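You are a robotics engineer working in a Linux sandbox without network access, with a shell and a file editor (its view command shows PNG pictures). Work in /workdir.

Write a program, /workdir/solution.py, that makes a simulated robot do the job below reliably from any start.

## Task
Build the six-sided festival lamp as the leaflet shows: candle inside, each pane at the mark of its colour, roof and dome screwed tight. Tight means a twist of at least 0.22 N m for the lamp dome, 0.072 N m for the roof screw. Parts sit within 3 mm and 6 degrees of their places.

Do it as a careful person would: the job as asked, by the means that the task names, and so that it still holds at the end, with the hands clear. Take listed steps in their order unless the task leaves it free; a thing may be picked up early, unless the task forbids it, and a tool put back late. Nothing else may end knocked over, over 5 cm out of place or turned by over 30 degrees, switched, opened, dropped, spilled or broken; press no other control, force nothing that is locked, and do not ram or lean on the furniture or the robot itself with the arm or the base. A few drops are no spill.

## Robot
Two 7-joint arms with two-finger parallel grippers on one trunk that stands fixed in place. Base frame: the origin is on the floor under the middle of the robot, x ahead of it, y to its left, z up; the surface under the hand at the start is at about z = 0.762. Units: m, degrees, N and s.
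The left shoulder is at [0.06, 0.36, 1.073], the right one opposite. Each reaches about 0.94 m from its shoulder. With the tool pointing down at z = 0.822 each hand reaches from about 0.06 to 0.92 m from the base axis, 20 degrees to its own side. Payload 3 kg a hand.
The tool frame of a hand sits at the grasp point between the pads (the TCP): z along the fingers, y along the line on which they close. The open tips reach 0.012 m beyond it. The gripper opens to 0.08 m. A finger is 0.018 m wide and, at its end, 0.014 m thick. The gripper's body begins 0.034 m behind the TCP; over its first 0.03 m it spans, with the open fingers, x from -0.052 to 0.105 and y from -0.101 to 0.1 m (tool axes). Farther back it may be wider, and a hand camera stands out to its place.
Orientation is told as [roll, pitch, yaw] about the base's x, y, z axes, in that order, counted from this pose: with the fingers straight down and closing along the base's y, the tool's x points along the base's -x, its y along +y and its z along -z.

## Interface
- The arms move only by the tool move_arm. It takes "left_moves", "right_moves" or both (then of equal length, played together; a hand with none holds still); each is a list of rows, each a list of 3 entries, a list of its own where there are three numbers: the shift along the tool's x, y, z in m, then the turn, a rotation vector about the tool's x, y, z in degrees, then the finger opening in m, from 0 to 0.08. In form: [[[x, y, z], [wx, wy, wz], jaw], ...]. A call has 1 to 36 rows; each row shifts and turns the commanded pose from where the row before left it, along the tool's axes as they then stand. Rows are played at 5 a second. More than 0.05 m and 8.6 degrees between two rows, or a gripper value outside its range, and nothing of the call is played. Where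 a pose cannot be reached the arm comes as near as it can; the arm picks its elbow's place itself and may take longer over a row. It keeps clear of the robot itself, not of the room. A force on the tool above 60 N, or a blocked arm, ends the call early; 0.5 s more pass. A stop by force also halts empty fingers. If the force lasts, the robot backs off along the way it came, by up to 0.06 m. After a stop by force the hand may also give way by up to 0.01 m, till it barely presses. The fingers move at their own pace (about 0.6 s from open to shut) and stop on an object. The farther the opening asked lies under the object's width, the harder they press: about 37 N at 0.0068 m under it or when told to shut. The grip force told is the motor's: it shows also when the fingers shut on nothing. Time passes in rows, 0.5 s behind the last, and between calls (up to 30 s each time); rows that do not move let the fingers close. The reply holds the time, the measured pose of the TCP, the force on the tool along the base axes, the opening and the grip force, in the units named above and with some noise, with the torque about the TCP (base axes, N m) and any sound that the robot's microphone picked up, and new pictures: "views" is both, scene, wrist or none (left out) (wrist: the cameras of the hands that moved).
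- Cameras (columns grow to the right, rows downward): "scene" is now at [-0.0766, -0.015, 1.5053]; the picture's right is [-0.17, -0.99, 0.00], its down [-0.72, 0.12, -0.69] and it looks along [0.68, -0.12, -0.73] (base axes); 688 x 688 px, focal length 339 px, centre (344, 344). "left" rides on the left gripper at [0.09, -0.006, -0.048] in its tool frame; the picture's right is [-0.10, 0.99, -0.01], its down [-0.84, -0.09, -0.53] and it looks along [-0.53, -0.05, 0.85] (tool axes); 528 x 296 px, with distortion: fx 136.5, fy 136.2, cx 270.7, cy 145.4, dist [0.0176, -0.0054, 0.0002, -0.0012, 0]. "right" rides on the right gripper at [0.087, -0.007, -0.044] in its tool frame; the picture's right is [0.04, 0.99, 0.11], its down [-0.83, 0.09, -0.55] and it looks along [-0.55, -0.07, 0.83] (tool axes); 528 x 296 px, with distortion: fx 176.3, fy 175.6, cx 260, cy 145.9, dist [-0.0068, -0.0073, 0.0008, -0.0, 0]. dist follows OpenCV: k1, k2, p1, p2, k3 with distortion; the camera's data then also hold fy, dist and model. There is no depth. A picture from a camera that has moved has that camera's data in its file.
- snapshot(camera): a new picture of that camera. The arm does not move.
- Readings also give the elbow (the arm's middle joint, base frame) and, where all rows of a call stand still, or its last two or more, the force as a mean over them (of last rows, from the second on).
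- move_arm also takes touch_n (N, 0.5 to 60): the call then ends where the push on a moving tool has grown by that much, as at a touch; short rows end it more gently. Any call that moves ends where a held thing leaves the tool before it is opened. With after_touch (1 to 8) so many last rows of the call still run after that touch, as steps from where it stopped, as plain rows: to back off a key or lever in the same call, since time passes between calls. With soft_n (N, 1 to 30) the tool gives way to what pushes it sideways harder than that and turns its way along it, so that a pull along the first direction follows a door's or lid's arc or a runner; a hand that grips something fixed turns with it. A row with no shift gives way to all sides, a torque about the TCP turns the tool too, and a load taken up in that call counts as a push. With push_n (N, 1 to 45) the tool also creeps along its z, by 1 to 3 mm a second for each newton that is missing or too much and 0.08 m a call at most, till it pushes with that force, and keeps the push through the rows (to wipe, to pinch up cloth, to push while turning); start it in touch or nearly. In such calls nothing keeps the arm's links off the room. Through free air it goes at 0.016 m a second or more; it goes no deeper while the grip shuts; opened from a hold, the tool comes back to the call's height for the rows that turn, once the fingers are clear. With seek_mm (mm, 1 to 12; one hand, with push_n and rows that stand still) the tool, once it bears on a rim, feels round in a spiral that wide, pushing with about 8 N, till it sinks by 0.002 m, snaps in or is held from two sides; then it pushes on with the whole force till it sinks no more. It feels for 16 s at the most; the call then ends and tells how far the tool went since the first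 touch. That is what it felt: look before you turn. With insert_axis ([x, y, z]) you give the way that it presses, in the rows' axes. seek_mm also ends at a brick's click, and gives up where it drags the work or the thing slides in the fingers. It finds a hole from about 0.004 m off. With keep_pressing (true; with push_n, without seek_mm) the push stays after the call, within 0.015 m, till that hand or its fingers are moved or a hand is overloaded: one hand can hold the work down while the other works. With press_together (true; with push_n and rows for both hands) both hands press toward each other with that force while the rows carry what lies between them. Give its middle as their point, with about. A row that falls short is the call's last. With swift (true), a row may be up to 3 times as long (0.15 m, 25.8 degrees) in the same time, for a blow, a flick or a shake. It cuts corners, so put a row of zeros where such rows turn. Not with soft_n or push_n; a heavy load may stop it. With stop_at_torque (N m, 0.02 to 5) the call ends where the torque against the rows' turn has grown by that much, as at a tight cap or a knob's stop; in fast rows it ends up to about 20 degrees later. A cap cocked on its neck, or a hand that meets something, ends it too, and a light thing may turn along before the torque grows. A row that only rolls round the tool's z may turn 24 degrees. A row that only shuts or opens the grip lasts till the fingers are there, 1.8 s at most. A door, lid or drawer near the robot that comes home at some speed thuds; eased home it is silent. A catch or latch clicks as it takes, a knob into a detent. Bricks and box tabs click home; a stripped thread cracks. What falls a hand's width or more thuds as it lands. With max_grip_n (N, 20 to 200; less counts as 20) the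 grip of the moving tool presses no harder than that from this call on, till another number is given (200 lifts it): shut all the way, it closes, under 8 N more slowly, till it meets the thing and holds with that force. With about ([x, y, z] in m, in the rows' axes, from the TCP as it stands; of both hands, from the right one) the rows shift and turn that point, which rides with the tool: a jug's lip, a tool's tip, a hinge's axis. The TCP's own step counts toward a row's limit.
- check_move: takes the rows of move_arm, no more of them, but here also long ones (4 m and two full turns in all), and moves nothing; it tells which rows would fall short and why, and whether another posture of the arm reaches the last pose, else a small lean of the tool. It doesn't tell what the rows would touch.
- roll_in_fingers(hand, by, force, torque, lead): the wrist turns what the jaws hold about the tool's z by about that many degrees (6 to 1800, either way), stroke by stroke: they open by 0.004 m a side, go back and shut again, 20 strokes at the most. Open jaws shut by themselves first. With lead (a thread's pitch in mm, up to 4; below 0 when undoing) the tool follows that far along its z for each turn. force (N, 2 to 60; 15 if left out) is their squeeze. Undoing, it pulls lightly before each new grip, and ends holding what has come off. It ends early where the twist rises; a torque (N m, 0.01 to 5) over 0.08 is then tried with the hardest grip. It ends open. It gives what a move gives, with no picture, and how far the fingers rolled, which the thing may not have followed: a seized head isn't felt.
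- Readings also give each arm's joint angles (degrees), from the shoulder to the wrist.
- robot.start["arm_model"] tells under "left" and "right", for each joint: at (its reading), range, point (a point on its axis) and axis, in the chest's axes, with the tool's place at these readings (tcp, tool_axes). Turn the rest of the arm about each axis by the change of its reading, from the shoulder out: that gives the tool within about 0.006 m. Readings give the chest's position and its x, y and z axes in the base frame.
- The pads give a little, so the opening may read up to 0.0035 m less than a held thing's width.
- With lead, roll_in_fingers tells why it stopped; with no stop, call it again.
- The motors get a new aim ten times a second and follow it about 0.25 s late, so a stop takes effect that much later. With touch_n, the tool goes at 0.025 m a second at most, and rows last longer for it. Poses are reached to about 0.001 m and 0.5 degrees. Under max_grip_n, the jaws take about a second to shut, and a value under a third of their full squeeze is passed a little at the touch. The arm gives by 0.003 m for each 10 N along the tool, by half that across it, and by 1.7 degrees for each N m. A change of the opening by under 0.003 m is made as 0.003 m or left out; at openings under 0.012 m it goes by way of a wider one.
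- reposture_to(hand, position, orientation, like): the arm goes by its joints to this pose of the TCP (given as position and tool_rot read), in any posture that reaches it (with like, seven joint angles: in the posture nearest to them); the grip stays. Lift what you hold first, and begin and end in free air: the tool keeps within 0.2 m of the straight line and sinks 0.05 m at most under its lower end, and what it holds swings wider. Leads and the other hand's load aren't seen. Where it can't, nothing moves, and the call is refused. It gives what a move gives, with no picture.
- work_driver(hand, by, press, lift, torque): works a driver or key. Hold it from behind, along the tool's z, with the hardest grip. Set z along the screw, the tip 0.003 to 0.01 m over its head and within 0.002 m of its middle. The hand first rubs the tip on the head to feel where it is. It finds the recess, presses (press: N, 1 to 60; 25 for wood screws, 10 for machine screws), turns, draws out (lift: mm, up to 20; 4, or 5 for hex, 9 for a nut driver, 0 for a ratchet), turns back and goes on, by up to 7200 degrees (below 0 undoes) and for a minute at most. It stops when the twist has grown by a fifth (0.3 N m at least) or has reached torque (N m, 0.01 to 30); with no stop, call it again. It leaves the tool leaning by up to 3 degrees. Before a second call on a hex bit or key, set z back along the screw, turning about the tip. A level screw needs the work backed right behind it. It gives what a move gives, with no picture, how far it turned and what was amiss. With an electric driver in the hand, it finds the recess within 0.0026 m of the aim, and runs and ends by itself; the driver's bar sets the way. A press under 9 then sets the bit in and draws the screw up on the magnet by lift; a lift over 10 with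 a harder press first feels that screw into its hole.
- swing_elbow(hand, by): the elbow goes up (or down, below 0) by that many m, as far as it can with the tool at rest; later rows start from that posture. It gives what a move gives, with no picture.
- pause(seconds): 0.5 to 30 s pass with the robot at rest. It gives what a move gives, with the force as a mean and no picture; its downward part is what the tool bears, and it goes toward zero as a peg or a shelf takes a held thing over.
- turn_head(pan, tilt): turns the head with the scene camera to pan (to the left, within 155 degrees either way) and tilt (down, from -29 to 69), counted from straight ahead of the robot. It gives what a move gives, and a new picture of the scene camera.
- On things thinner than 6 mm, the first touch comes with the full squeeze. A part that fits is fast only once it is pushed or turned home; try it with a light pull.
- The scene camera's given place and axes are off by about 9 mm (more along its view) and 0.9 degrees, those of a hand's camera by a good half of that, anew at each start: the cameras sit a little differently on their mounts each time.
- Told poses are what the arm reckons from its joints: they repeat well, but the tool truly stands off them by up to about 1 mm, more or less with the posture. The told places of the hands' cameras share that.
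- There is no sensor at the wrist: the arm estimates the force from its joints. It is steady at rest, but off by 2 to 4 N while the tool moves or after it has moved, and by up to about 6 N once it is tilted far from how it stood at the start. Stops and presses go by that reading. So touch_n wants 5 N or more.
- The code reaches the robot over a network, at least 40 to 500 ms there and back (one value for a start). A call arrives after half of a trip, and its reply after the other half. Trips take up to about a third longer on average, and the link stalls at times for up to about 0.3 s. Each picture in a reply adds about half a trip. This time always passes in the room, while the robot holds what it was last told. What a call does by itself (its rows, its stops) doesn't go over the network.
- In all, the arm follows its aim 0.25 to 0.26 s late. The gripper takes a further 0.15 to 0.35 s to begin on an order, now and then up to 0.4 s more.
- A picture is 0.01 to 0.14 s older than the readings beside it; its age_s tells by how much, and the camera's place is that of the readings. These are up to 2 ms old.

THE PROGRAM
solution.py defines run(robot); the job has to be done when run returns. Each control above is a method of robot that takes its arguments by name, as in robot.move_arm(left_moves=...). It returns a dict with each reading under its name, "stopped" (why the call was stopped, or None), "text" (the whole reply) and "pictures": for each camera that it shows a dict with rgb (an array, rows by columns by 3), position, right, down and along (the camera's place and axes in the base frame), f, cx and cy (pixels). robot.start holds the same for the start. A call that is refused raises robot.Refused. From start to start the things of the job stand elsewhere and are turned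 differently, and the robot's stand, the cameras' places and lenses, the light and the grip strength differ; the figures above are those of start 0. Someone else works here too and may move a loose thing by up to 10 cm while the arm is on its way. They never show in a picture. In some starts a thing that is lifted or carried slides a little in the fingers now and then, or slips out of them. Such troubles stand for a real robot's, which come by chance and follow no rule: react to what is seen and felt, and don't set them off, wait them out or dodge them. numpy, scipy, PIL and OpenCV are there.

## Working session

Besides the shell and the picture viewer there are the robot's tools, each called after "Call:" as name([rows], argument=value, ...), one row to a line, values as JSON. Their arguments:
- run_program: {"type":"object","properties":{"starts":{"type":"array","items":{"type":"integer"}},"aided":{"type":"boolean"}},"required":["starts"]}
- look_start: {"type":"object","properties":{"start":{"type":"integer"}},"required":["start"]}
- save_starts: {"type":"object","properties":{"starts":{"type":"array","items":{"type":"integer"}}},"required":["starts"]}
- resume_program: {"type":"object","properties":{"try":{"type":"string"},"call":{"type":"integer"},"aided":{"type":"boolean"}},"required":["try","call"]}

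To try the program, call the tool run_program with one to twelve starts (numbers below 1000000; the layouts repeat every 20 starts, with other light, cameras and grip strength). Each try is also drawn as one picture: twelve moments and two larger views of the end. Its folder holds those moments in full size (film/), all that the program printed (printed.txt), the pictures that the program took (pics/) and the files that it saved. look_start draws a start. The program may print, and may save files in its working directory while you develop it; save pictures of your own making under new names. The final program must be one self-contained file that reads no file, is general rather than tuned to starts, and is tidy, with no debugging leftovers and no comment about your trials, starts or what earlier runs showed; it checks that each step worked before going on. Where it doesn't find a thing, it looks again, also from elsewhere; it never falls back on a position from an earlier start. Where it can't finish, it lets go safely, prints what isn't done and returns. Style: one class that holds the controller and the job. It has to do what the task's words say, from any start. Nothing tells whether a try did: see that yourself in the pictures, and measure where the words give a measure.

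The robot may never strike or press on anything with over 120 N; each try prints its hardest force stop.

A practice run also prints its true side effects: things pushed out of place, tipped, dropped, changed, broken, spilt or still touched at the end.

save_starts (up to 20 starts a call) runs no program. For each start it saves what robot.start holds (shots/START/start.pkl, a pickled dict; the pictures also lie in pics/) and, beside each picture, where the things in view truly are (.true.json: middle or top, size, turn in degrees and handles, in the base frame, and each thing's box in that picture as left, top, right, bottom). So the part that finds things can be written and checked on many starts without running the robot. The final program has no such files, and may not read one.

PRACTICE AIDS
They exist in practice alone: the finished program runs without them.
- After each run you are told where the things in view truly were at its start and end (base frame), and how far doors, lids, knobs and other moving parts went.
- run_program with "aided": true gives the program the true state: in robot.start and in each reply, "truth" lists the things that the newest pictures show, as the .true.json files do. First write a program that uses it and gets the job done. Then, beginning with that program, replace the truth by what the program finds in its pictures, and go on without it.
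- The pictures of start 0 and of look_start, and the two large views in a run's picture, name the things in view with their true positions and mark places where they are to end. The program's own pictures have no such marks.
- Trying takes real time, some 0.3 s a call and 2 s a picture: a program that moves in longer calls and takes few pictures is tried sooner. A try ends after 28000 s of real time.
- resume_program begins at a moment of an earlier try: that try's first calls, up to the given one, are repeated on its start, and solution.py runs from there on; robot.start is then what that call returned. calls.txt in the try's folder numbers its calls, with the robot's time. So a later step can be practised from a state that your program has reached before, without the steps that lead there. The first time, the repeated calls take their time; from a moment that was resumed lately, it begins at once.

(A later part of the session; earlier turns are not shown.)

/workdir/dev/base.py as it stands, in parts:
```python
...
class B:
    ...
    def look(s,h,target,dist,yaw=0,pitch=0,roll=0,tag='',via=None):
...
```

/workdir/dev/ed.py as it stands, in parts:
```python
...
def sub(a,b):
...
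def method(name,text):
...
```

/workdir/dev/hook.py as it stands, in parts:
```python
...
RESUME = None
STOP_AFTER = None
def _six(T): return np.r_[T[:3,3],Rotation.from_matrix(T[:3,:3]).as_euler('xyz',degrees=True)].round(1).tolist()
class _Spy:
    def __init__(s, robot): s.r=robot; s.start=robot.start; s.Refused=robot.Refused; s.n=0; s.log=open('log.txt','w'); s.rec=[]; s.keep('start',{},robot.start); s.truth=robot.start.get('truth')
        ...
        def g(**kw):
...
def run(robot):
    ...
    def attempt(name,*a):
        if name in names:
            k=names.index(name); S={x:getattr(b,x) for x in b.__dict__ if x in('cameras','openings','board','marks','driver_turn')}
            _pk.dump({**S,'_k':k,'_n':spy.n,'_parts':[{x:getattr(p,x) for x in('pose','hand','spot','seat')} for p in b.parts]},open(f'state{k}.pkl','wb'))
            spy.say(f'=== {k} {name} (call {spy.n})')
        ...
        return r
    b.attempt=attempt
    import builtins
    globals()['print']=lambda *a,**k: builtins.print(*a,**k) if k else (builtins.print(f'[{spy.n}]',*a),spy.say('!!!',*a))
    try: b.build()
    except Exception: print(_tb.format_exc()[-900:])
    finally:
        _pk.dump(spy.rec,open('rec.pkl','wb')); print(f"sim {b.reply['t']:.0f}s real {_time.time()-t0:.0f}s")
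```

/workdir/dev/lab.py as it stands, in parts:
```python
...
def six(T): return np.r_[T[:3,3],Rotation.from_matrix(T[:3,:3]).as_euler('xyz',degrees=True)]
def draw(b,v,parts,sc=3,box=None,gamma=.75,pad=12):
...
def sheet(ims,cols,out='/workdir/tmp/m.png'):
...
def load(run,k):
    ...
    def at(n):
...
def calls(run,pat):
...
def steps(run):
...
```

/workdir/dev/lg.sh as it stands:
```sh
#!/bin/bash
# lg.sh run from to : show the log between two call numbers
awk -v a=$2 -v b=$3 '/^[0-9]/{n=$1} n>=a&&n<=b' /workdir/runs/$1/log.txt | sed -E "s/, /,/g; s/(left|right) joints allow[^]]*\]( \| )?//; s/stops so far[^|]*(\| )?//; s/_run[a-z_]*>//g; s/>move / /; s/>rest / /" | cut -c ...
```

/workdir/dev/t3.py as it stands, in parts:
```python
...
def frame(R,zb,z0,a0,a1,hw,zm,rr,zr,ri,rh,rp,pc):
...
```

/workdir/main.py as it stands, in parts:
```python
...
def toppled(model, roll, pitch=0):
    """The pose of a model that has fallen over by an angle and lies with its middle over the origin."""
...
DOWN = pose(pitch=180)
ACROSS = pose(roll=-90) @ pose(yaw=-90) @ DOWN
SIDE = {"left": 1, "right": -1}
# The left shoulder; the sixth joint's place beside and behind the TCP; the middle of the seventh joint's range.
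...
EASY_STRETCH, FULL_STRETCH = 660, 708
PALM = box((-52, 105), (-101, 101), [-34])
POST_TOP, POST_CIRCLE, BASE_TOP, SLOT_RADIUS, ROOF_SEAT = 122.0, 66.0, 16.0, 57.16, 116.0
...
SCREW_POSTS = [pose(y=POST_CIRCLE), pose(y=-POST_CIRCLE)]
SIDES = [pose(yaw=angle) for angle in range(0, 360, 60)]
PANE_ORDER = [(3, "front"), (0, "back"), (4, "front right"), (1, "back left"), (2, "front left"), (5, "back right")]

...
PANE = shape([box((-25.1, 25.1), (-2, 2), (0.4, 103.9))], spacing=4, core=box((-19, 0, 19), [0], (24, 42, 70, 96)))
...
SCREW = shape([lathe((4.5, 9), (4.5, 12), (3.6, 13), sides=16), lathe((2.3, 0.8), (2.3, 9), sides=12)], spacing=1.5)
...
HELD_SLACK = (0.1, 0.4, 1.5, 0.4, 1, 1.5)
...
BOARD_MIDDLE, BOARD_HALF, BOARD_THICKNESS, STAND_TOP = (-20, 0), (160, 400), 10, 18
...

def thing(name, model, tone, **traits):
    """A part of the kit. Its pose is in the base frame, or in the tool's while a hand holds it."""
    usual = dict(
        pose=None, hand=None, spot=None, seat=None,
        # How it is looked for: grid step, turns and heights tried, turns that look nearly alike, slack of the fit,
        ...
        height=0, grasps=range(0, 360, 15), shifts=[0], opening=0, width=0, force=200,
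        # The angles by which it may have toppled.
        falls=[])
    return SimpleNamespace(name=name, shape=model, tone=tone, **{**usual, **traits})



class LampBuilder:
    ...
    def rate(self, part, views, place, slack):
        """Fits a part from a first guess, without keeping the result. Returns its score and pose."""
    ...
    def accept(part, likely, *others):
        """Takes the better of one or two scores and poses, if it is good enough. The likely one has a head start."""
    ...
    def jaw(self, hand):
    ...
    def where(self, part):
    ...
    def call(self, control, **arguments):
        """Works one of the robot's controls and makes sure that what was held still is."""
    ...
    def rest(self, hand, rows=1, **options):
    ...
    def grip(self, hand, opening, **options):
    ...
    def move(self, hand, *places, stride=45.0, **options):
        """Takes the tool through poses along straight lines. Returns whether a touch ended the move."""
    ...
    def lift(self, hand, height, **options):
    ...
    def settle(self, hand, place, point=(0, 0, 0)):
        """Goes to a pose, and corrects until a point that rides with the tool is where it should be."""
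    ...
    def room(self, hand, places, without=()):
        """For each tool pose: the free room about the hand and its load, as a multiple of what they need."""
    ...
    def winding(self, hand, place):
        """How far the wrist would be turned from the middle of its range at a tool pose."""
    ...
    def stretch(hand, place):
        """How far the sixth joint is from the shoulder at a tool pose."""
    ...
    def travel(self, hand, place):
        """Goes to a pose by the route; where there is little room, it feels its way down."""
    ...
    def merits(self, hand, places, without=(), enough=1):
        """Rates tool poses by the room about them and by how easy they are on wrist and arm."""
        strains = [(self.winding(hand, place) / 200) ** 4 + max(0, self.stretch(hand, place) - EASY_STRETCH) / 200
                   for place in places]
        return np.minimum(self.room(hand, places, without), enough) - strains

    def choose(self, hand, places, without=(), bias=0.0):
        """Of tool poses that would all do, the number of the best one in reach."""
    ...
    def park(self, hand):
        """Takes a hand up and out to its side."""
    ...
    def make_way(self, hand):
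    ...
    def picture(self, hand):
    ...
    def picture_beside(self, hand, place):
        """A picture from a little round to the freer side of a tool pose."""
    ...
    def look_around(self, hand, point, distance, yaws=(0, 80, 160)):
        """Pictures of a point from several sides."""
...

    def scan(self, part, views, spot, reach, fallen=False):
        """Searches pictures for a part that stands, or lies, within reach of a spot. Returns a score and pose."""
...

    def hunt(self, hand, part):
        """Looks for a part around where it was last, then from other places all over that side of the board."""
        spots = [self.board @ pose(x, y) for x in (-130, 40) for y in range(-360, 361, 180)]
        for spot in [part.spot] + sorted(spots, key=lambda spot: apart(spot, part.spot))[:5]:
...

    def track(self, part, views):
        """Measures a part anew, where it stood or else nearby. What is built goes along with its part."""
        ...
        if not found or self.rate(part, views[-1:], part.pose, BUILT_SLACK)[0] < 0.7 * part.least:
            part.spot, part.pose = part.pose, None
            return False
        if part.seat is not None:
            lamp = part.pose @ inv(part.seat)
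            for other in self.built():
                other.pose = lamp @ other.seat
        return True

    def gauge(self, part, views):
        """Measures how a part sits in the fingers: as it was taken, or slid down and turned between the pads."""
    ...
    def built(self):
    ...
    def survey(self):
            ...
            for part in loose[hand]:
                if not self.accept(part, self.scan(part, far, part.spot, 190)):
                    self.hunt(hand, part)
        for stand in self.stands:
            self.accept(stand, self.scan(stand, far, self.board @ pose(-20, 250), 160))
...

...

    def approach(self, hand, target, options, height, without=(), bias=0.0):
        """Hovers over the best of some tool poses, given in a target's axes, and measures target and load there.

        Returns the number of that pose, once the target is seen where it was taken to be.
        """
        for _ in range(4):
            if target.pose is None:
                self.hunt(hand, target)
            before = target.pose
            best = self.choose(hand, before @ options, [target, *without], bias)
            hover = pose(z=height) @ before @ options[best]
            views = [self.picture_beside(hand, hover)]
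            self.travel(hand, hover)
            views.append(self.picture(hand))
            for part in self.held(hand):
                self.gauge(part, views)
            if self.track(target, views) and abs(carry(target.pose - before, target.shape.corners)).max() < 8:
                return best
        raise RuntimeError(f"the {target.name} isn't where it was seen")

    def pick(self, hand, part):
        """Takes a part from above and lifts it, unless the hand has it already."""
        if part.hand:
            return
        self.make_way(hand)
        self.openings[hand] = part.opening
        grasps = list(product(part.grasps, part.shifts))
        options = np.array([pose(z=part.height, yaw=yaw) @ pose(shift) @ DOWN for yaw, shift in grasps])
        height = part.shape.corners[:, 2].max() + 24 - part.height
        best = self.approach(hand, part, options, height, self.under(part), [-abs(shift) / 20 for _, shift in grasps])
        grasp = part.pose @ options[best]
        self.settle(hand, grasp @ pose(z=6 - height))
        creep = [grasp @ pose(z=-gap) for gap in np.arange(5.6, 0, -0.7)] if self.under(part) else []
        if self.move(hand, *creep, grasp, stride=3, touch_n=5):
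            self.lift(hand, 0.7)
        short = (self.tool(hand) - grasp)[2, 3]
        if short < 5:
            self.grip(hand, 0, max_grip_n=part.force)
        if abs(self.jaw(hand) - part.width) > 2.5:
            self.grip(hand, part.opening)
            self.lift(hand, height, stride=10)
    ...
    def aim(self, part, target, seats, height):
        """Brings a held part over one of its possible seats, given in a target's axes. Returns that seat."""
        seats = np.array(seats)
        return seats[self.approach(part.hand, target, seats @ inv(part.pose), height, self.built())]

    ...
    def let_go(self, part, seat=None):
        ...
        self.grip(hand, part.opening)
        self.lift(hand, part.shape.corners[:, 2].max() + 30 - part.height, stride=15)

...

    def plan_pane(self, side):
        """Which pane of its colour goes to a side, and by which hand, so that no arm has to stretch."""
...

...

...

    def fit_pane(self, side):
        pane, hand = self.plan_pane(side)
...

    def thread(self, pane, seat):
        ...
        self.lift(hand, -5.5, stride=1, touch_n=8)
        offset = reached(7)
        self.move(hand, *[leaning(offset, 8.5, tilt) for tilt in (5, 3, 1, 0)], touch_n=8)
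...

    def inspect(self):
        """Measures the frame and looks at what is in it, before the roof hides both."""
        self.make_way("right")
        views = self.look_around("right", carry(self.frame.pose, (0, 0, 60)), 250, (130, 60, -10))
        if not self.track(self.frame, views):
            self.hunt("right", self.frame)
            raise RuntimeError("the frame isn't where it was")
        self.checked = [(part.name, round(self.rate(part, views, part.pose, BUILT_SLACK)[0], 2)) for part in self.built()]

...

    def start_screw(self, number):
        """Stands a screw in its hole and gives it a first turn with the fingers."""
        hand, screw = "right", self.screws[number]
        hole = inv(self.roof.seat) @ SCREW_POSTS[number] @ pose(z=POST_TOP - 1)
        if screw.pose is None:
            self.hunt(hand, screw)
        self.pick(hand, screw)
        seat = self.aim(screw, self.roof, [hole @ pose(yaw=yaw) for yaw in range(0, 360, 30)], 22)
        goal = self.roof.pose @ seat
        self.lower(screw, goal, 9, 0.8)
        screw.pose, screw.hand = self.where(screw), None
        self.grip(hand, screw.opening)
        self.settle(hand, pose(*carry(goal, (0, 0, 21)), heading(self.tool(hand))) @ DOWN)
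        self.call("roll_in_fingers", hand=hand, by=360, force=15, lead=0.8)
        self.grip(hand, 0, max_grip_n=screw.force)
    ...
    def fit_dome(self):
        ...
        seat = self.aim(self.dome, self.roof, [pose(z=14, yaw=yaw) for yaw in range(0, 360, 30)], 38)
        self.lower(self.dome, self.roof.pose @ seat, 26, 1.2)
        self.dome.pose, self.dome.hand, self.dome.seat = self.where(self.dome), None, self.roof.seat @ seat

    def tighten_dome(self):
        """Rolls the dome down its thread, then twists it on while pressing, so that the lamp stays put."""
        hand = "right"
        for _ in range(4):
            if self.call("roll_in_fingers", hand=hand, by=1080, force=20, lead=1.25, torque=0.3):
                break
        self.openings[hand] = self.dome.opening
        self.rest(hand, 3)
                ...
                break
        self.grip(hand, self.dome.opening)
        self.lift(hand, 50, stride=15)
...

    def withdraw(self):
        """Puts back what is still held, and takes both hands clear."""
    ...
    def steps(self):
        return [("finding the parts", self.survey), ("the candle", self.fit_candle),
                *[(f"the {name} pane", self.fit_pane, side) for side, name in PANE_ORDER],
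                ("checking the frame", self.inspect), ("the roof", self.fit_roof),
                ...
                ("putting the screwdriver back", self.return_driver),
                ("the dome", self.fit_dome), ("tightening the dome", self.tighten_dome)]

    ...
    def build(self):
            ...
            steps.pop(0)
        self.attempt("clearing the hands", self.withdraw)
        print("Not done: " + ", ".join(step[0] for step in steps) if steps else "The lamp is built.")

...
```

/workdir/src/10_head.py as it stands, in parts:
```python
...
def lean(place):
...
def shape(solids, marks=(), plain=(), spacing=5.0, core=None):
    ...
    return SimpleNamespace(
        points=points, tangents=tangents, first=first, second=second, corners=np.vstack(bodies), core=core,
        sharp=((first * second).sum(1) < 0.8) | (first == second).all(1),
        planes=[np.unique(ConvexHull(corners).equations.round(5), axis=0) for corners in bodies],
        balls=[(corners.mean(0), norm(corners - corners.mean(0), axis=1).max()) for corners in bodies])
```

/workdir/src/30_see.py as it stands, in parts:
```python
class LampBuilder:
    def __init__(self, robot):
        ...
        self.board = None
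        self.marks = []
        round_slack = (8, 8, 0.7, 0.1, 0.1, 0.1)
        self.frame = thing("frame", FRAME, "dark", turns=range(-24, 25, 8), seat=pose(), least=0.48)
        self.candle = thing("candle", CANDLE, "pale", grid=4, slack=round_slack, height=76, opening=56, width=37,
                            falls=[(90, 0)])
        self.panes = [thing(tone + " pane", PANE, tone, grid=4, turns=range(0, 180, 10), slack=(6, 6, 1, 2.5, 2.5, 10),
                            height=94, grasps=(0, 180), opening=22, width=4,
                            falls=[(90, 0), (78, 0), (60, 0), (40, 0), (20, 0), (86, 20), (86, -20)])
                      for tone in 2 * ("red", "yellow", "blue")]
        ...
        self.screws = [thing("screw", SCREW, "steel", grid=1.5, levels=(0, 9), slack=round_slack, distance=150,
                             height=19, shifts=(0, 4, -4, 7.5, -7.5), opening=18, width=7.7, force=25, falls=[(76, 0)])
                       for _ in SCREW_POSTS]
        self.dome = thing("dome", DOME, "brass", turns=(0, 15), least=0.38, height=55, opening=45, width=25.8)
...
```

```bash
cd /workdir/dev; cat > e.py <<'E'
from ed import *
method('approach','''
    def approach(self, hand, target, options, height, without=(), bias=0.0):
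        """Hovers over the best of some tool poses, given in a target's axes, and measures target and load there.

        Returns the number of that pose, once the target is seen where it was taken to be.
        """
        for _ in range(4):
            before = target.pose
            best = self.choose(hand, before @ options, [target, *without], bias)
            place = before @ options[best]
            hover = pose(z=height) @ place if self.held(hand) else place @ pose(z=-height)
            views = [self.picture_beside(hand, hover)]
            self.travel(hand, hover)
            views.append(self.picture(hand))
            for part in self.held(hand):
                self.gauge(part, views)
            self.track(target, views)
            if abs(carry(target.pose - before, target.shape.corners)).max() < 8:
                return best
        raise RuntimeError(f"the {target.name} doesn't stay where it was seen")

    def take(self, hand, part, options, height, width, bias):
        """Shuts the fingers on a part, in the best of some tool poses in its axes. Near the board it creeps."""
        best = self.approach(hand, part, np.array(options), height, self.under(part), bias)
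        grasp, opening = part.pose @ options[best], self.openings[hand]
        self.settle(hand, grasp @ pose(z=6 - height))
        low = grasp[2, 3] < self.board[2, 3] + STAND_TOP + 16
        if self.move(hand, *[grasp @ pose(z=-0.7 * gap) for gap in range(12 * low, -1, -1)], stride=3, touch_n=5):
            self.lift(hand, 0.7)
        short = -(inv(grasp) @ self.tool(hand))[2, 3]
        if short < 8:
            self.grip(hand, 0, max_grip_n=part.force)
        if abs(self.jaw(hand) - width) > 2.5:
            self.misses.append(grasp)
            self.grip(hand, opening)
            self.move(hand, grasp @ pose(z=-height), stride=10)
            raise RuntimeError(f"the fingers missed the {part.name}")
        part.spot, part.pose, part.hand = part.pose, pose(z=short) @ inv(options[best]), hand

    def take_by_top(self, hand, part):
        self.openings[hand] = part.opening
        grasps = list(product(part.grasps, part.shifts))
        self.take(hand, part, [pose(z=part.height, yaw=yaw) @ pose(shift) @ DOWN for yaw, shift in grasps],
                  part.shape.top + 24 - part.height, part.width, [-abs(shift) / 20 for _, shift in grasps])

    def take_fallen(self, hand, part):
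        """Takes a lying part across its width. Its foot is taken to be the end nearer to where it stood."""
        width = np.ptp(part.shape.corners[:, 0]) - 0.7
        self.openings[hand] = width + 11
        self.take(hand, part, part.holds, 45, width,
                  [-apart(part.pose @ hold @ pose(50), part.spot) / 400 for hold in part.holds])
''')
method('pick','''
    def hand_over(self, part):
        """The left hand offers a part that it holds across, and the right hand takes it by its top."""
        if part.pose[0, 2] > 0:
            part.pose = part.pose @ pose(z=part.shape.top, pitch=180)
        self.travel("left", pose(430, 60, self.board[2, 3] + 250, roll=45) @ inv(part.pose))
        spot, held = part.spot, part.pose
        part.pose, part.hand = self.where(part), None
        try:
            self.take_by_top("right", part)
        finally:
            part.spot = spot
            if not part.hand:
                part.pose, part.hand = held, "left"
        self.grip("left", 80)
        self.move("left", self.tool("left") @ pose(z=-80), stride=20)
        self.park("left")

    def pick(self, hand, part):
        """Takes a part and lifts it, unless a hand has it already. A long one that lies ends in the right hand."""
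        self.locate(hand, part)
        long = part.shape.top > 60
        if not part.hand:
            hand = "left" if self.lies(part) and long else hand
            self.make_way(hand)
            (self.take_fallen if self.lies(part) else self.take_by_top)(hand, part)
            part.source = self.tool(hand)
            self.lift(hand, 75, stride=12)
        if self.lies(part) and long:
            self.hand_over(part)

    @staticmethod
    def lies(part):
        """Whether a part lies on its side, on the board or in the fingers."""
        return abs(part.pose[2, 2]) < 0.72
''')
sub('''        seats = np.array(seats)
        return''','''        self.locate(part.hand, target)
        seats = np.array(seats)
        return''')
sub('part.shape.corners[:, 2].max() + 30','part.shape.top + 30')
sub('''corners=np.vstack(bodies), core=core,
''','''corners=np.vstack(bodies), core=core,
        top=np.vstack(bodies)[:, 2].max(),
''')
sub('''        # The angles by which it may have toppled.
        falls=[])''','''        # The angles by which it may have toppled, and the tool poses that take it then.
        falls=[], holds=[])''')
sub('pose=None, hand=None, spot=None, seat=None,','pose=None, hand=None, spot=None, source=None, seat=None,')
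sub('falls=[(90, 0)])','falls=[(90, 0)], holds=[across(pose(z=height)) for height in (15, 28)])')
sub('(86, 20), (86, -20)])','''(86, 20), (86, -20)],
                            holds=[across(end @ pose(z=height), tilt) for end in (pose(), pose(z=PANE.top, pitch=180))
                                   for height in (32, 42, 22, 52, 12) for tilt in (0, 13, -13, 26, -26)])''')
sub('force=25, falls=[(76, 0)])','''force=25,
                             falls=[(76, 0)], holds=[across(pose(z=11, pitch=180), -14) @ pose(7.5, 0, 2)])''')
sub('ACROSS = pose(roll=-90) @ pose(yaw=-90) @ DOWN\n','')
sub('''def thing(name''','''def across(place, tilt=0):
    """The tool pose that pinches a lying part at a place on its axis, with the camera toward the place's -z."""
    return place @ pose(roll=-90) @ pose(yaw=-90) @ DOWN @ pose(pitch=tilt) @ pose(z=-8)


def thing(name''')
sub('        self.marks = []\n','        self.marks = []\n        self.misses = []\n')
sub('''        strains = [(self.winding(hand, place) / 200) ** 4 + max(0, self.stretch(hand, place) - EASY_STRETCH) / 200
                   for place in places]''','''        strains = [(self.winding(hand, place) / 200) ** 4 + max(0, self.stretch(hand, place) - EASY_STRETCH) / 200
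                   + lean(place @ DOWN) / 200 + sum(abs(carry(place - miss, PALM)).max() < 15 for miss in self.misses) / 2
                   for place in places]''')
sub('by the room about them and by how easy they are on wrist and arm.','by the room about them, by how easy they are on the arm, and by earlier misses.')
sub('''    def hunt(self, hand, part):
        """Looks for a part around where it was last, then from other places all over that side of the board."""
''','''    def locate(self, hand, part):
        """If a part's place isn't known, looks around where it was last, then from other places over the board."""
        if part.pose is not None:
            return
        self.make_way(hand)
''')
sub('''                if not self.accept(part, self.scan(part, far, part.spot, 190)):
                    self.hunt(hand, part)
''','''                self.accept(part, self.scan(part, far, part.spot, 190))
                self.locate(hand, part)
''')
sub('''            part.spot, part.pose = part.pose, None
            return False
''','''            part.spot, part.pose = part.pose, None
            raise RuntimeError(f"the {part.name} isn't where it was seen")
''')
sub('''                other.pose = lamp @ other.seat
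        return True
''','''                other.pose = lamp @ other.seat
''')
sub('''        if screw.pose is None:
            self.hunt(hand, screw)
        self.pick(hand, screw)
        seat = self.aim(screw, self.roof, [hole @ pose(yaw=yaw) for yaw in range(0, 360, 30)], 22)
        goal = self.roof.pose @ seat
        self.lower(screw, goal, 9, 0.8)
''','''        self.pick(hand, screw)
        if self.lies(screw):
            self.stand_screw(screw, 1, (140, 150, 165, 180))
            self.let_go(screw)
            self.pick(hand, screw)
        seat = self.stand_screw(screw, number, range(0, 360, 30))
        goal = self.roof.pose @ seat
''')
sub('''        hole = inv(self.roof.seat) @ SCREW_POSTS[number] @ pose(z=POST_TOP - 1)
''','')
sub('''    def start_screw(self, number):
        """Stands a screw in its hole and gives it a first turn with the fingers."""''','''    def stand_screw(self, screw, number, yaws):
        """Lowers a held screw into one of the roof's holes. Returns its pose in the roof's axes."""
        hole = inv(self.roof.seat) @ SCREW_POSTS[number] @ pose(z=POST_TOP - 1)
        seat = self.aim(screw, self.roof, [hole @ pose(yaw=yaw) for yaw in yaws], 22)
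        self.lower(screw, self.roof.pose @ seat, 9, 0.8)
        return seat

    def start_screw(self, number):
        """Stands a screw in its hole and gives it a first turn with the fingers.

        One that lay on its side is first stood in the right hole, from beside the lamp, and taken anew.
        """''')
E
python e.py; python - <<'E'
from lab import *
print(six(toppled(SCREW,76)@across(pose(z=11,pitch=180),-14)@pose(7.5,0,2)@DOWN), carry(toppled(SCREW,76),[(0,0,11),(0,0,0)]))
print(six(toppled(PANE,90)@across(pose(z=30))@DOWN), inv(across(pose(z=30)))[0,2])
E
```

```text
[ 0.   -9.26 10.85  0.    0.   90.  ] [[ 0.   -1.76  4.85]
 [ 0.    8.92  2.19]]
[  0.    22.15  10.     0.    -0.   -90.  ] -1.0
```

```bash
cd /workdir/dev; cat > t22.py <<'E'
from lab import *
from collections import defaultdict
D=defaultdict(list)
for d in sorted(glob.glob('/workdir/runs/028*')):
    run=d[14:]; st=steps(run)
    for n in calls(run,'confirm.*PIC'):
        k=[k for k in st if st[k]==n]
        if not k: continue
        a=pickle.load(open(d+f'/state{k[0]-1}.pkl','rb'))['_parts']; b=load(run,k[0]); v=b.at(n)
        p=[p for p,q in zip(b.parts,a) if p.seat is not None and q['seat'] is None][0]
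        s,q=b.rate(p,[v],p.pose,(1,1,1,.5,.5,1)); r=[s,abs(carry(q-p.pose,p.shape.corners)).max(),0]
        free=[o for o in b.panes if o.seat is None]
        if 'pane' in p.name and free:
            e=[b.frame.pose@S@pose(SLOT_RADIUS,0,16,90) for S in SIDES]; e=[x for x in e if min(apart(x,o.pose) for o in b.built())>5]
            r[2]=b.rate(free[0],[v],min(e,key=lambda x:apart(x,p.pose)),(1,1,1,.5,.5,1))[0]
        D[p.name.split()[-1]].append(r)
for k,v in D.items(): v=np.array(v); print(k,len(v),'score',np.sort(v[:,0])[:5],'dev',np.sort(v[:,1])[-5:],'absent',np.sort(v[:,2])[-6:])
E
python t22.py; grep -h -A0 "checked \[\[" ../runs/028*/log.txt | tr -d "' " | cut -c1-200
```

```text
candle 8 score [0.75 0.77 0.79 0.8  0.82] dev [1.32 1.41 1.43 1.49 1.66] absent [0. 0. 0. 0. 0. 0.]
pane 34 score [0.5  0.56 0.62 0.63 0.63] dev [0.7  0.73 0.79 0.89 1.  ] absent [0.08 0.09 0.1  0.1  0.12 0.21]
roof 2 score [0.8  0.86] dev [0.52 1.08] absent [0. 0.]
checked[[frame,0.8],[candle,0.89],[redpane,0.64],[yellowpane,0.87],[bluepane,0.79],[redpane,0.74],[yellowpane,0.89],[bluepane,0.84]]
--
checked[[frame,0.76],[candle,0.73],[redpane,0.71],[yellowpane,0.77],[bluepane,0.71],[redpane,0.63],[yellowpane,0.81],[bluepane,0.89]]
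```

```bash
cd /workdir/dev; cat > e.py <<'E'
from ed import *
sub('''        spot, held = part.spot, part.pose
''','''        self.gauge(part, [self.picture("left")])
        spot, held = part.spot, part.pose
''')
method('confirm','''
    def seated(self, part, views):
        """Whether pictures show a part in its seat."""
        part.pose = self.frame.pose @ part.seat
        score, place = self.rate(part, views, part.pose, (1, 1, 1, 0.5, 0.5, 1))
        return score > 0.33 and abs(carry(place - part.pose, part.shape.core)).max() < 3

    def confirm(self, hand, part):
        """Makes sure that a part that was let go stands in its seat, if need be with a second look."""
        if not (self.seated(part, [self.picture_beside(hand, self.tool(hand))])
                or self.seated(part, self.look_at_lamp(hand))):
            part.spot, part.pose, part.seat = part.pose, None, None
            raise RuntimeError(f"the {part.name} isn't in its seat")

    def put_back(self, part):
        """Sets a held part down where it was taken."""
        self.travel(part.hand, pose(z=120) @ part.source)
        self.move(part.hand, part.source, stride=2, touch_n=6)
        self.let_go(part)
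''')
sub('''    def scan(self''','''    def look_at_lamp(self, hand):
        """Pictures of the lamp from several sides, from which the frame is measured anew."""
        self.make_way(hand)
        self.locate(hand, self.frame)
        views = self.look_around(hand, carry(self.frame.pose, (0, 0, 60)), 250, (130, 60, -10))
        self.track(self.frame, views)
        return views

    def scan(self''')
method('plan_pane','''
    def plan_pane(self):
        """The next side, the pane of its colour for it and the hand, so that no arm has to stretch.

        The sides go in the leaflet's order, but a fallen pane waits while there is no room to take it.
        """
        def free(pane):
            return not self.lies(pane) or self.room("left", pane.pose @ pane.holds, [pane, *self.stands]).max() > 0.8

        def strain(pane, side, hand):
            ends = pose(z=130) @ self.where(pane), self.board @ SIDES[side] @ pose(SLOT_RADIUS, z=235)
            return (max(EASY_STRETCH, *(self.stretch(hand, pose(*end[:3, 3]) @ DOWN) for end in ends))
                    - EASY_STRETCH + 2 - SIDE[hand]) ** 3

        panes = [pane for pane in self.panes if pane.seat is None]
        for pane in panes:
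            self.locate("left", pane)
        panes = [pane for pane in panes if pane.hand] or list(filter(free, panes)) or panes
        tone = next(pane.tone for side in self.empty for pane in panes if pane.tone == self.marks[side])
        sides = [side for side in self.empty if self.marks[side] == tone]
        pane = min(permutations(pane for pane in panes if pane.tone == tone),
                   key=lambda order: sum(min(strain(*pair, hand) for hand in SIDE) for pair in zip(order, sides)))[0]
        return sides[0], pane, min(SIDE, key=lambda hand: strain(pane, sides[0], hand))
''')
method('fit_pane','''
    def fit_pane(self):
        side, pane, hand = self.plan_pane()
        self.pick(hand, pane)
        hand = pane.hand
        seats = [SIDES[side] @ pose(SLOT_RADIUS, 0, BASE_TOP, yaw) for yaw in (90, 270)]
        seat = self.aim(pane, self.frame, seats, 120)
        try:
            self.thread(pane, seat)
        except RuntimeError:
            self.lift(hand, self.frame.pose[2, 3] + 230 - self.tool(hand)[2, 3], stride=8)
            raise
        self.let_go(pane, seat)
        self.confirm(hand, pane)
        self.empty.remove(side)
''')
sub('offset = reached(7)','offset = reached(6)')
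method('inspect','''
    def inspect(self):
        """Looks at all that is in the frame, before the roof hides it."""
        views = self.look_at_lamp("right")
        for part in self.built():
            if not self.seated(part, views):
                raise RuntimeError(f"the {part.name} isn't in its seat")
''')
sub('''        self.lower(self.dome, self.roof.pose @ seat, 26, 1.2)
        self.dome.pose, self.dome.hand, self.dome.seat = self.where(self.dome), None, self.roof.seat @ seat
''','''        self.lower(self.dome, self.roof.pose @ seat, 26, 1.2)
''')
sub('''        hand = "right"
        for _ in range(4):
            if self.call("roll_in''','''        hand, dome = "right", self.dome
        if not dome.hand:
            self.travel(hand, pose(*carry(dome.pose, (0, 0, dome.height + 40)), 45) @ DOWN)
            self.lift(hand, -40, stride=3, touch_n=6)
        dome.pose, dome.hand = self.roof.pose @ pose(z=10), None
        for _ in range(4):
            if self.call("roll_in''')
sub('self.openings[hand] = self.dome.opening','self.openings[hand] = dome.opening')
sub('self.grip(hand, self.dome.opening)','self.grip(hand, dome.opening)')
method('withdraw','''
    def check_dome(self):
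        """Looks whether the dome has come all the way down on the roof."""
        views = self.look_around("right", self.dome.pose[:3, 3], 200)
        self.track(self.roof, views)
        score, place = max((self.rate(self.dome, views, self.roof.pose @ pose(z=11, yaw=yaw), (1, 1, 2, 1, 1, 8))
                            for yaw in (0, 10, 20)), key=itemgetter(0))
        self.checked = score, (inv(self.roof.pose) @ place)[2, 3], lean(place)
        if score < 0.3 or (inv(self.roof.pose) @ place)[2, 3] > 12.5 or lean(place) > 4:
            raise RuntimeError("the dome doesn't sit on the roof")

    def withdraw(self, hand):
        """Puts back what a hand still holds, and takes it clear."""
        for part in self.held(hand):
            self.put_back(part)
        self.park(hand)
''')
sub('''                *[(f"the {name} pane", self.fit_pane, side) for side, name in PANE_ORDER],''','''                *[(f"pane {number + 1}", self.fit_pane) for number in range(6)],''')
sub('''("tightening the dome", self.tighten_dome)]''','''("tightening the dome", self.tighten_dome),
                ("checking the dome", self.check_dome)]''')
sub('''        for _ in range(4):
            try:''','''        for _ in range(6):
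            try:''')
sub('''        self.attempt("clearing the hands", self.withdraw)
''','''        for hand in ("right", "left"):
            self.attempt(f"clearing the {hand} hand", self.withdraw, hand)
''')
sub('''PANE_ORDER = [(3, "front"), (0, "back"), (4, "front right"), (1, "back left"), (2, "front left"), (5, "back right")]''','''# The leaflet's order of the sides: front, back, front right, back left, front left, back right.
PANE_ORDER = (3, 0, 4, 1, 2, 5)''')
sub('        self.misses = []\n','        self.empty = list(PANE_ORDER)\n        self.misses = []\n')
sub("'marks','driver_turn')","'marks','empty')")
sub("('pose','hand','spot','seat')","('pose','hand','spot','seat','source')")
sub("STOP_AFTER = None\n","STOP_AFTER = None\nDROPS = ()\n")
sub('''    b.attempt=attempt
''','''    b.attempt=attempt
    lift0=b.lift; dropped=set()
    def lift(h,height,**kw):
        k=spy.k
        if height==75 and k in DROPS and k not in dropped:
            dropped.add(k); rng=np.random.default_rng(spy.n); p=b.held(h)[0]; lift0(h,30,**kw)
            b.move(h,b.tool(h)@pose(0,0,-5,roll=rng.choice([-1,1])*(3.5 if p.name!='candle' else 32)))
            b.openings[h]=p.opening; b.rest(h,2); lift0(h,25,**kw); b.openings[h]=0; b.rest(h,6)
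        return lift0(h,height,**kw)
    b.lift=lift
''')
sub("k=names.index(name); S=","k=spy.k=names.index(name); S=")
E
python e.py; cd ..; cat > mk.sh <<'E'
#!/bin/bash
# mk.sh [final] | [resume-state-file|-] [stop-after|None] [drop steps e.g. 2,3,]
cd /workdir; cat src/*.py > main.py
if [ "$1" = final ]; then cp main.py solution.py; else cat main.py dev/hook.py > solution.py
[ -n "$1" ] && [ "$1" != - ] && echo "RESUME = '$1'" >> solution.py
[ -n "$2" ] && echo "STOP_AFTER = $2" >> solution.py; [ -n "$3" ] && echo "DROPS = ($3)" >> solution.py; fi
python -c "import solution" && echo built
E
python -m pyflakes main.py 2>/dev/null; ./mk.sh - 8 2,4,5,7; grep -n "hunt\|self.find(" main.py
```

```text
built
```

Call:
run_program(starts=[2,6], aided=true)

```text
start 2: the program ran to its end; ended at 608 s after 330 calls; force stops 0; side effects: none; picture: runs/029_start2/film.png
truly, at the start (base frame, m): red mosaic pane middle [0.475, 0.093, 0.849], turned -5.0 degrees; blue mosaic pane middle [0.573, 0.205, 0.849], turned 170.0 degrees; yellow mosaic pane middle [0.421, 0.085, 0.849], turned 84.0 degrees; red mosaic pane middle [0.576, 0.077, 0.849], turned -172.0 degrees; blue mosaic pane middle [0.417, 0.215, 0.849], turned -153.0 degrees; yellow mosaic pane middle [0.488, 0.209, 0.849], turned 95.0 degrees; battery candle middle [0.389, -0.241, 0.845], turned -44.0 degrees; lamp roof middle [0.372, -0.348, 0.816], turned 41.0 degrees; lamp dome middle [0.53, -0.263, 0.832], turned 142.0 degrees; electric cross screwdriver middle [0.524, -0.425, 0.956], turned -96.0 degrees; way bar (green end pushed in: it drives in; red: o middle [0.519, -0.425, 0.906], slid to 0.005 (shut -0.005, open 0.005); lamp frame middle [0.496, -0.085, 0.858],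 turned -96.0 degrees; tool block middle [0.525, -0.425, 0.832], turned -96.0 degrees; lamp board middle [0.476, -0.083, 0.801], turned -96.0 degrees; festival lamp leaflet middle [0.8, -0.101, 0.927], turned -96.0 degrees
truly, at the end (base frame, m): red mosaic pane middle [0.439, -0.078, 0.865], turned 83.0 degrees; blue mosaic pane middle [0.529, -0.039, 0.865], turned 143.0 degrees; yellow mosaic pane middle [0.518, -0.137, 0.865], turned 23.0 degrees; red mosaic pane middle [0.553, -0.092, 0.865], turned -97.0 degrees; blue mosaic pane middle [0.461, -0.131, 0.865], turned -37.0 degrees; yellow mosaic pane middle [0.473, -0.032, 0.865], turned -157.0 degrees; battery candle middle [0.495, -0.085, 0.861], turned -45.0 degrees; lamp roof middle [0.373, -0.348, 0.816], turned 41.0 degrees; lamp dome middle [0.53, -0.263, 0.832], turned 142.0 degrees; electric cross screwdriver middle [0.524, -0.426, 0.956], turned -96.0 degrees; way bar (green end pushed in: it drives in; red: o middle [0.519, -0.425, 0.906], slid to 0.005 (shut -0.005, open 0.005); tool block middle [0.525, -0.425, 0.832], turned -96.0 degrees
truly, parts that move: way bar (green end pushed in: it drives in; red: o slides from -5 (shut) to 5 (open) mm: 5 at the start, 5 to 5 on the way, 5 at the end; electric cross screwdriver shaft turns from 0 (shut) to 360 (open) degrees: -0 at the start, -0 to -0 on the way, -0 at the end
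[69] Trouble with pane 1: the red pane slipped out of the fingers
[144] Trouble with pane 3: the blue pane slipped out of the fingers
[197] Trouble with pane 4: the yellow pane isn't where it was seen
[330] The lamp is built.
[330] sim 608s real 797s

start 6: the program ran to its end; ended at 586 s after 263 calls; force stops 0; side effects: mosaic pane1 is still touched; picture: runs/029_start6/film.png
truly, at the start (base frame, m): blue mosaic pane middle [0.692, 0.124, 0.802], turned 74.0 degrees; red mosaic pane middle [0.622, 0.13, 0.802], turned 172.0 degrees; yellow mosaic pane middle [0.527, 0.014, 0.802], turned -10.0 degrees; blue mosaic pane middle [0.607, 0.013, 0.802], turned -12.0 degrees; red mosaic pane middle [0.686, 0.005, 0.802], turned 170.0 degrees; yellow mosaic pane middle [0.543, 0.136, 0.802], turned 12.0 degrees; battery candle middle [0.54, -0.289, 0.798], turned -174.0 degrees; lamp roof middle [0.517, -0.487, 0.769], turned 172.0 degrees; lamp dome middle [0.714, -0.321, 0.785], turned -99.0 degrees; electric cross screwdriver middle [0.679, -0.455, 0.909], turned -94.0 degrees; way bar (green end pushed in: it drives in; red: o middle [0.675, -0.456, 0.858], slid to 0.005 (shut -0.005, open 0.005); lamp frame middle [0.63, -0.153, 0.811], turned -92.0 degrees; tool block middle [0.681, -0.458, 0.785], turned -93.0 degrees; lamp board middle [0.61, -0.159, 0.754], turned -93.0 degrees
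truly, at the end (base frame, m): blue mosaic pane middle [0.687, -0.156, 0.818], turned -93.0 degrees; red mosaic pane middle [0.559, 0.181, 0.76], turned -112.0 degrees; yellow mosaic pane middle [0.448, 0.633, 1.068], turned 70.0 degrees; blue mosaic pane middle [0.573, -0.152, 0.818], turned -93.0 degrees; red mosaic pane middle [0.599, -0.202, 0.818], turned -33.0 degrees; yellow mosaic pane middle [0.543, 0.136, 0.802], turned 12.0 degrees; battery candle middle [0.629, -0.154, 0.814], turned 155.0 degrees; lamp roof middle [0.517, -0.487, 0.769], turned 172.0 degrees; lamp dome middle [0.714, -0.321, 0.785], turned -99.0 degrees; electric cross screwdriver middle [0.679, -0.455, 0.909], turned -94.0 degrees; way bar (green end pushed in: it drives in; red: o middle [0.675, -0.456, 0.858], slid to 0.005 (shut -0.005, open 0.005); tool block middle [0.681, -0.458, 0.785], turned -93.0 degrees
truly, parts that move: way bar (green end pushed in: it drives in; red: o slides from -5 (shut) to 5 (open) mm: 5 at the start, 5 to 5 on the way, 5 at the end; electric cross screwdriver shaft turns from 0 (shut) to 360 (open) degrees: 0.1 at the start, 0.1 to 0.1 on the way, 0.1 at the end
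[73] Trouble with pane 1: the blue pane slipped out of the fingers
[137] Trouble with pane 3: the red pane isn't where it was seen
[204] Trouble with pane 4: the yellow pane slipped out of the fingers
[228] Trouble with pane 4: the yellow pane isn't where it was seen
[235] Trouble with pane 4: the yellow pane isn't where it was seen
[242] Trouble with pane 4: the yellow pane isn't where it was seen
[249] Trouble with pane 4: the yellow pane isn't where it was seen
[256] Trouble with pane 4: the yellow pane isn't where it was seen
[263] Not done: pane 4, pane 5, pane 6
[263] sim 586s real 713s
```

```bash
cd /workdir; dev/lg.sh 029_start2 193 218 190 | grep -v "picture_from>travel"; echo; dev/lg.sh 029_start6 132 137 190 | grep -v travel; dev/lg.sh 029_start6 210 228 190 | grep -v "picture_from>travel"
```

```text
195 t363 l approach>picture_beside>picture_from>picture [469.0,207.5,941.0] [-0.4,0.6,-46.8] F [1.7,0.3,1.0] Mz 0.04 w22.7 PIC 
196 t365 l take_by_top>take>approach>travel [487.3,208.5,925.2] [-1.1,-0.1,-87.0] F [0.1,0.0,-0.7] Mz -0.06 w22.7  
197 t366 l take_by_top>take>approach>picture [487.2,208.7,925.2] [-1.1,-0.1,-86.9] F [0.1,0.2,-0.3] Mz -0.07 w22.7 PIC 
    search yellow pane  False [0.12,0.33] [485.9,208.6,797.5,0.8,-0.1,93.2] err [46.6,9.6,37.5] yaw -4.8 lean 0.8/78
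!!! Trouble with pane 4: the yellow pane isn't where it was seen
199 t371 l locate>look_around>picture_from>picture [402.2,236.8,1069.8] [0.0,-0.3,-0.1] F [2.3,-1.2,-1.3] Mz -0.13 w22.7 PIC 
201 t375 l locate>look_around>picture_from>picture [499.2,296.2,1069.5] [-0.3,0.0,-79.7] F [0.0,-1.0,-0.3] Mz -0.11 w22.7 PIC 
203 t379 l locate>look_around>picture_from>picture [574.8,210.2,1070.2] [0.2,0.4,-160.1] F [0.4,2.6,0.6] Mz -0.12 w22.7 PIC 
    search yellow pane  True [0.36,0.92] [490.0,207.4,801.3,77.7,2.8,-82.0] err [-0.2,0.8,0.4] yaw -12.7 lean 77.7/78
206 t386 l approach>picture_beside>picture_from>picture [474.0,222.1,873.5] [-2.0,2.2,-132.2] F [2.0,1.0,-1.4] Mz 0.04 w60.5 PIC 
207 t388 l take_fallen>take>approach>travel [478.4,202.7,903.5] [-2.8,0.6,-172.1] F [-1.9,1.1,0.6] Mz -0.09 w60.5  
208 t391 l take_fallen>take>approach>travel [478.0,202.6,856.3] [-2.7,1.0,-171.9] F [0.2,-0.8,2.4] Mz -0.09 w60.5  
209 t392 l take_fallen>take>approach>picture [478.1,203.1,856.3] [-2.7,1.0,-171.9] F [0.4,-0.7,2.2] Mz -0.07 w60.5 PIC 
    search yellow pane  True [0.67,0.67] [490.2,206.9,800.5,77.3,3.2,-82.2] err [0.0,0.4,-0.1] yaw -14.0 lean 77.3/78
210 t394 l pick>take_fallen>take>settle [478.8,202.2,850.2] [-3.5,0.2,-172.4] F [-0.5,0.7,0.6] Mz -0.08 w60.5  
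211 t399 l fit_pane>pick>take_fallen>take [478.6,204.4,812.0] [-2.9,0.1,-172.5] F [-0.3,0.2,1.0] Mz -0.03 w60.5  stopped in row 23 (left hand): TOUCH
212 t400 l take_fallen>take>lift>lift [478.8,204.5,812.6] [-3.0,0.1,-172.5] F [-2.2,-0.2,-0.1] Mz -0.12 w60.5  
213 t402 l pick>take_fallen>take>grip [479.1,204.3,812.5] [-2.8,0.4,-172.5] F [-0.9,1.0,0.6] Mz -0.11 w49.3  
214 t403 l fit_pane>pick>lift>lift [478.6,204.5,842.0] [-2.8,0.5,-172.5] F [0.5,1.5,-2.6] Mz -0.17 w49.3  
215 t404 l fit_pane>pick>lift [479.2,203.8,847.7] [0.3,0.4,-172.4] F [-1.1,1.8,-3.0] Mz -0.07 w49.3  
216 t404 l fit_pane>pick>lift [479.2,204.0,847.9] [0.3,0.4,-172.4] F [-1.1,1.3,-3.2] Mz -0.03 w49.3  
217 t406 l fit_pane>pick>lift>lift [478.4,204.0,872.2] [0.3,0.4,-172.4] F [0.6,1.0,-1.6] Mz -0.17 w49.3  
218 t407 l fit_pane>pick>lift [478.3,203.9,872.1] [0.3,0.4,-172.4] F [0.3,1.0,-1.8] Mz -0.16 w49.3  

132 t288 r confirm>picture_beside>picture_from>picture [588.0,-217.6,914.7] [0.3,-0.4,107.2] F [0.8,0.6,-0.8] Mz -0.07 w21.8 PIC 
=== 4 pane 3 (call 132)
135 t293 r approach>picture_beside>picture_from>picture [618.0,109.9,893.3] [0.4,0.2,32.2] F [-0.7,0.8,-0.1] Mz -0.01 w21.8 PIC 
137 t296 r take_by_top>take>approach>picture [622.1,129.3,878.8] [0.1,0.4,-8.3] F [-0.2,1.3,-0.7] Mz -0.02 w21.8 PIC 
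    search red pane  False [0.04,0.4] [621.0,130.4,750.5,-0.2,-0.3,171.9] err [62.3,-50.8,41.4] yaw 13.9 lean 0.4/90
!!! Trouble with pane 3: the red pane isn't where it was seen
210 t457 l locate>look_around>picture_from>picture [663.1,42.7,1009.8] [-0.2,0.3,-159.9] F [-2.0,0.7,0.8] Mz 0.06 w0.0 PIC 
    search yellow pane  True [0.32,0.89] [588.9,-87.5,753.1,79.7,1.0,-151.9] err [-0.2,0.6,1.4] yaw -5.2 lean 79.7/100
213 t467 l approach>picture_beside>picture_from>picture [535.8,-32.3,864.4] [-1.0,-2.6,-22.0] F [-1.6,0.3,-0.2] Mz 0.15 w60.5 PIC 
214 t470 l take_fallen>take>approach>travel [553.5,-23.6,818.2] [1.0,-2.8,-62.0] F [-0.5,0.0,-1.6] Mz 0.09 w60.5  
215 t471 l take_fallen>take>approach>picture [553.3,-23.5,818.2] [1.0,-2.7,-62.0] F [-0.7,0.2,-1.5] Mz 0.13 w60.5 PIC 
    search yellow pane  True [0.75,0.75] [589.0,-87.7,752.0,79.8,-0.1,-152.0] err [0.0,0.5,0.2] yaw 0.6 lean 79.8/100
216 t473 l pick>take_fallen>take>settle [554.5,-24.1,812.3] [-0.1,-3.1,-62.0] F [-0.5,-0.2,-0.1] Mz 0.1 w60.5  
217 t474 l pick>take_fallen>take>settle [555.0,-22.4,811.0] [-0.1,-3.1,-62.0] F [-0.2,-0.5,0.0] Mz 0.13 w60.5  
218 t475 l pick>take_fallen>take>settle [554.7,-23.5,811.9] [-0.1,-3.1,-62.0] F [-0.1,0.0,0.3] Mz 0.0 w60.5  
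219 t481 l fit_pane>pick>take_fallen>take [555.3,-24.9,772.9] [-0.5,-2.8,-61.9] F [-0.8,0.6,0.3] Mz 0.22 w60.5  
220 t482 l pick>take_fallen>take>grip [555.5,-24.7,772.2] [-0.5,-2.7,-62.0] F [-1.1,0.5,0.2] Mz 0.16 w49.5  
221 t484 l fit_pane>pick>lift>lift [554.4,-25.4,847.3] [-0.5,-2.6,-62.0] F [-0.9,0.9,-1.7] Mz 0.08 w49.5  
222 t489 l fit_pane>pick>hand_over>travel [430.0,44.7,1027.6] [0.4,-57.9,-90.1] F [0.4,1.0,-1.3] Mz -0.19 w49.5  
223 t490 l fit_pane>pick>hand_over>picture [430.1,44.8,1027.2] [0.4,-57.8,-90.1] F [0.4,0.9,-1.4] Mz -0.19 w49.5 PIC 
    search yellow pane HELD True [0.43,0.72] [30.0,-0.4,0.9,-58.9,0.0,89.6] err [0.2,-10.4,-13.3] yaw 0.3 lean 63.3/45
226 t497 r approach>picture_beside>picture_from>picture [432.8,-76.5,1047.2] [56.7,-34.9,21.0] F [0.3,1.8,3.3] Mz -0.11 w21.8 PIC 
227 t500 r take_by_top>take>approach>travel [430.6,-54.1,1058.6] [63.2,0.1,0.4] F [-1.4,2.5,2.0] Mz -0.3 w21.8  
228 t502 r take_by_top>take>approach>picture [430.8,-54.1,1058.7] [63.1,0.1,0.4] F [-1.3,2.6,2.0] Mz -0.31 w21.8 PIC 
    search yellow pane  False [0.29,0.21] [429.7,60.0,1001.4,63.3,0.1,0.5] err [0.2,-10.4,-13.3] yaw 0.3 lean 63.3/45
!!! Trouble with pane 4: the yellow pane isn't where it was seen
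```

```bash
cd /workdir/dev; cat > t26.py <<'E'
from lab import *
# when did loose things move/topple while not gripped
for run in sorted(sum([glob.glob(f'/workdir/runs/{a}*') for a in sys.argv[1:]],[])):
    R=pickle.load(open(run+'/rec.pkl','rb')); K=[]; L={int(l.split()[0]):' '.join(l.split()[2:4]) for l in open(run+'/log.txt') if l[0].isdigit()}
    for n,(a,k,r) in enumerate(R):
        if not r or 'left_position' not in r: continue
        for t in r.get('truth',[]):
            if 'tilt' not in t or 'shaft' in t['name']: continue
            c=np.array(t['centre'])*1000
            near=any(r[h+'_finger_force']>8 and r[h+'_grip_width']>.002 and norm(c-np.array(r[h+'_position'])*1000)<70 for h in SIDE)
            new=not any(m==t['name'] and norm(c-q)<4 and abs(tt-t['tilt'])<4 for m,q,tt in K)
            cnt=sum(m==t['name'] for m,_,_ in K)
            if new and not near and cnt>=(2 if 'pane' in t['name'] or t['name']=='roof screw' else 1): print(run[14:],n,L.get(n,'')[-50:],t['name'],c.round(),t['tilt'])
            if new: K.append((t['name'],c,t['tilt']))
E
python t26.py 029; cat > t22.py <<'E'
from lab import *
b=load('029_start6',5); p=[p for p in b.panes if p.tone=='yellow'][0]; v=b.at(223); p.hand='left'
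nom=inv(v.tool)@pose(430,60,b.board[2,3]+250,roll=45); print(six(nom)); ims=[]
p.pose=nom; ims.append(draw(b,v,[p],3,np.r_[170,40,370,296]))
for sl in (HELD_SLACK,(2,.4,1.5,.4,1,1.5),(2,.4,1.5,2,2,2)):
    s,q=b.rate(p,[v],nom,sl); print(s,six(q))
p.pose=q; ims.append(draw(b,v,[p],3,np.r_[170,40,370,296])); p.pose=v.tool@q; p.hand=None
for n in(226,228): v=b.at(n); ims.append(draw(b,v,[p],3,np.r_[200,20,330,276]))
sheet(ims,4)
E
python t22.py
```

```text
029_start2 67 l fit_pane>pick>lift red mosaic pane [512.  32. 799.] 90
029_start2 142 l fit_pane>pick>lift blue mosaic pane [528. 199. 812.] 76
029_start2 142 l fit_pane>pick>lift yellow mosaic pane [440. 199. 812.] 78
029_start6 71 l fit_pane>pick>lift blue mosaic pane [652. 128. 763.] 78
029_start6 71 l fit_pane>pick>lift red mosaic pane [559. 181. 761.] 90
029_start6 202 l fit_pane>pick>lift yellow mosaic pane [530.  13. 817.] 9
029_start6 203 l fit_pane>pick>lift>lift yellow mosaic pane [565. -43. 761.] 100
[ 30.66  -0.06   1.47 -77.08  -0.24  89.97]
0.42965641952983724 [ 30.7    0.07   0.59 -77.06   0.19  90.14]
0.4360714285714286 [ 31.08   0.15   0.38 -77.     0.1   90.18]
0.4230769230769231 [ 31.06   0.04   0.42 -77.02   0.3   90.14]
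```

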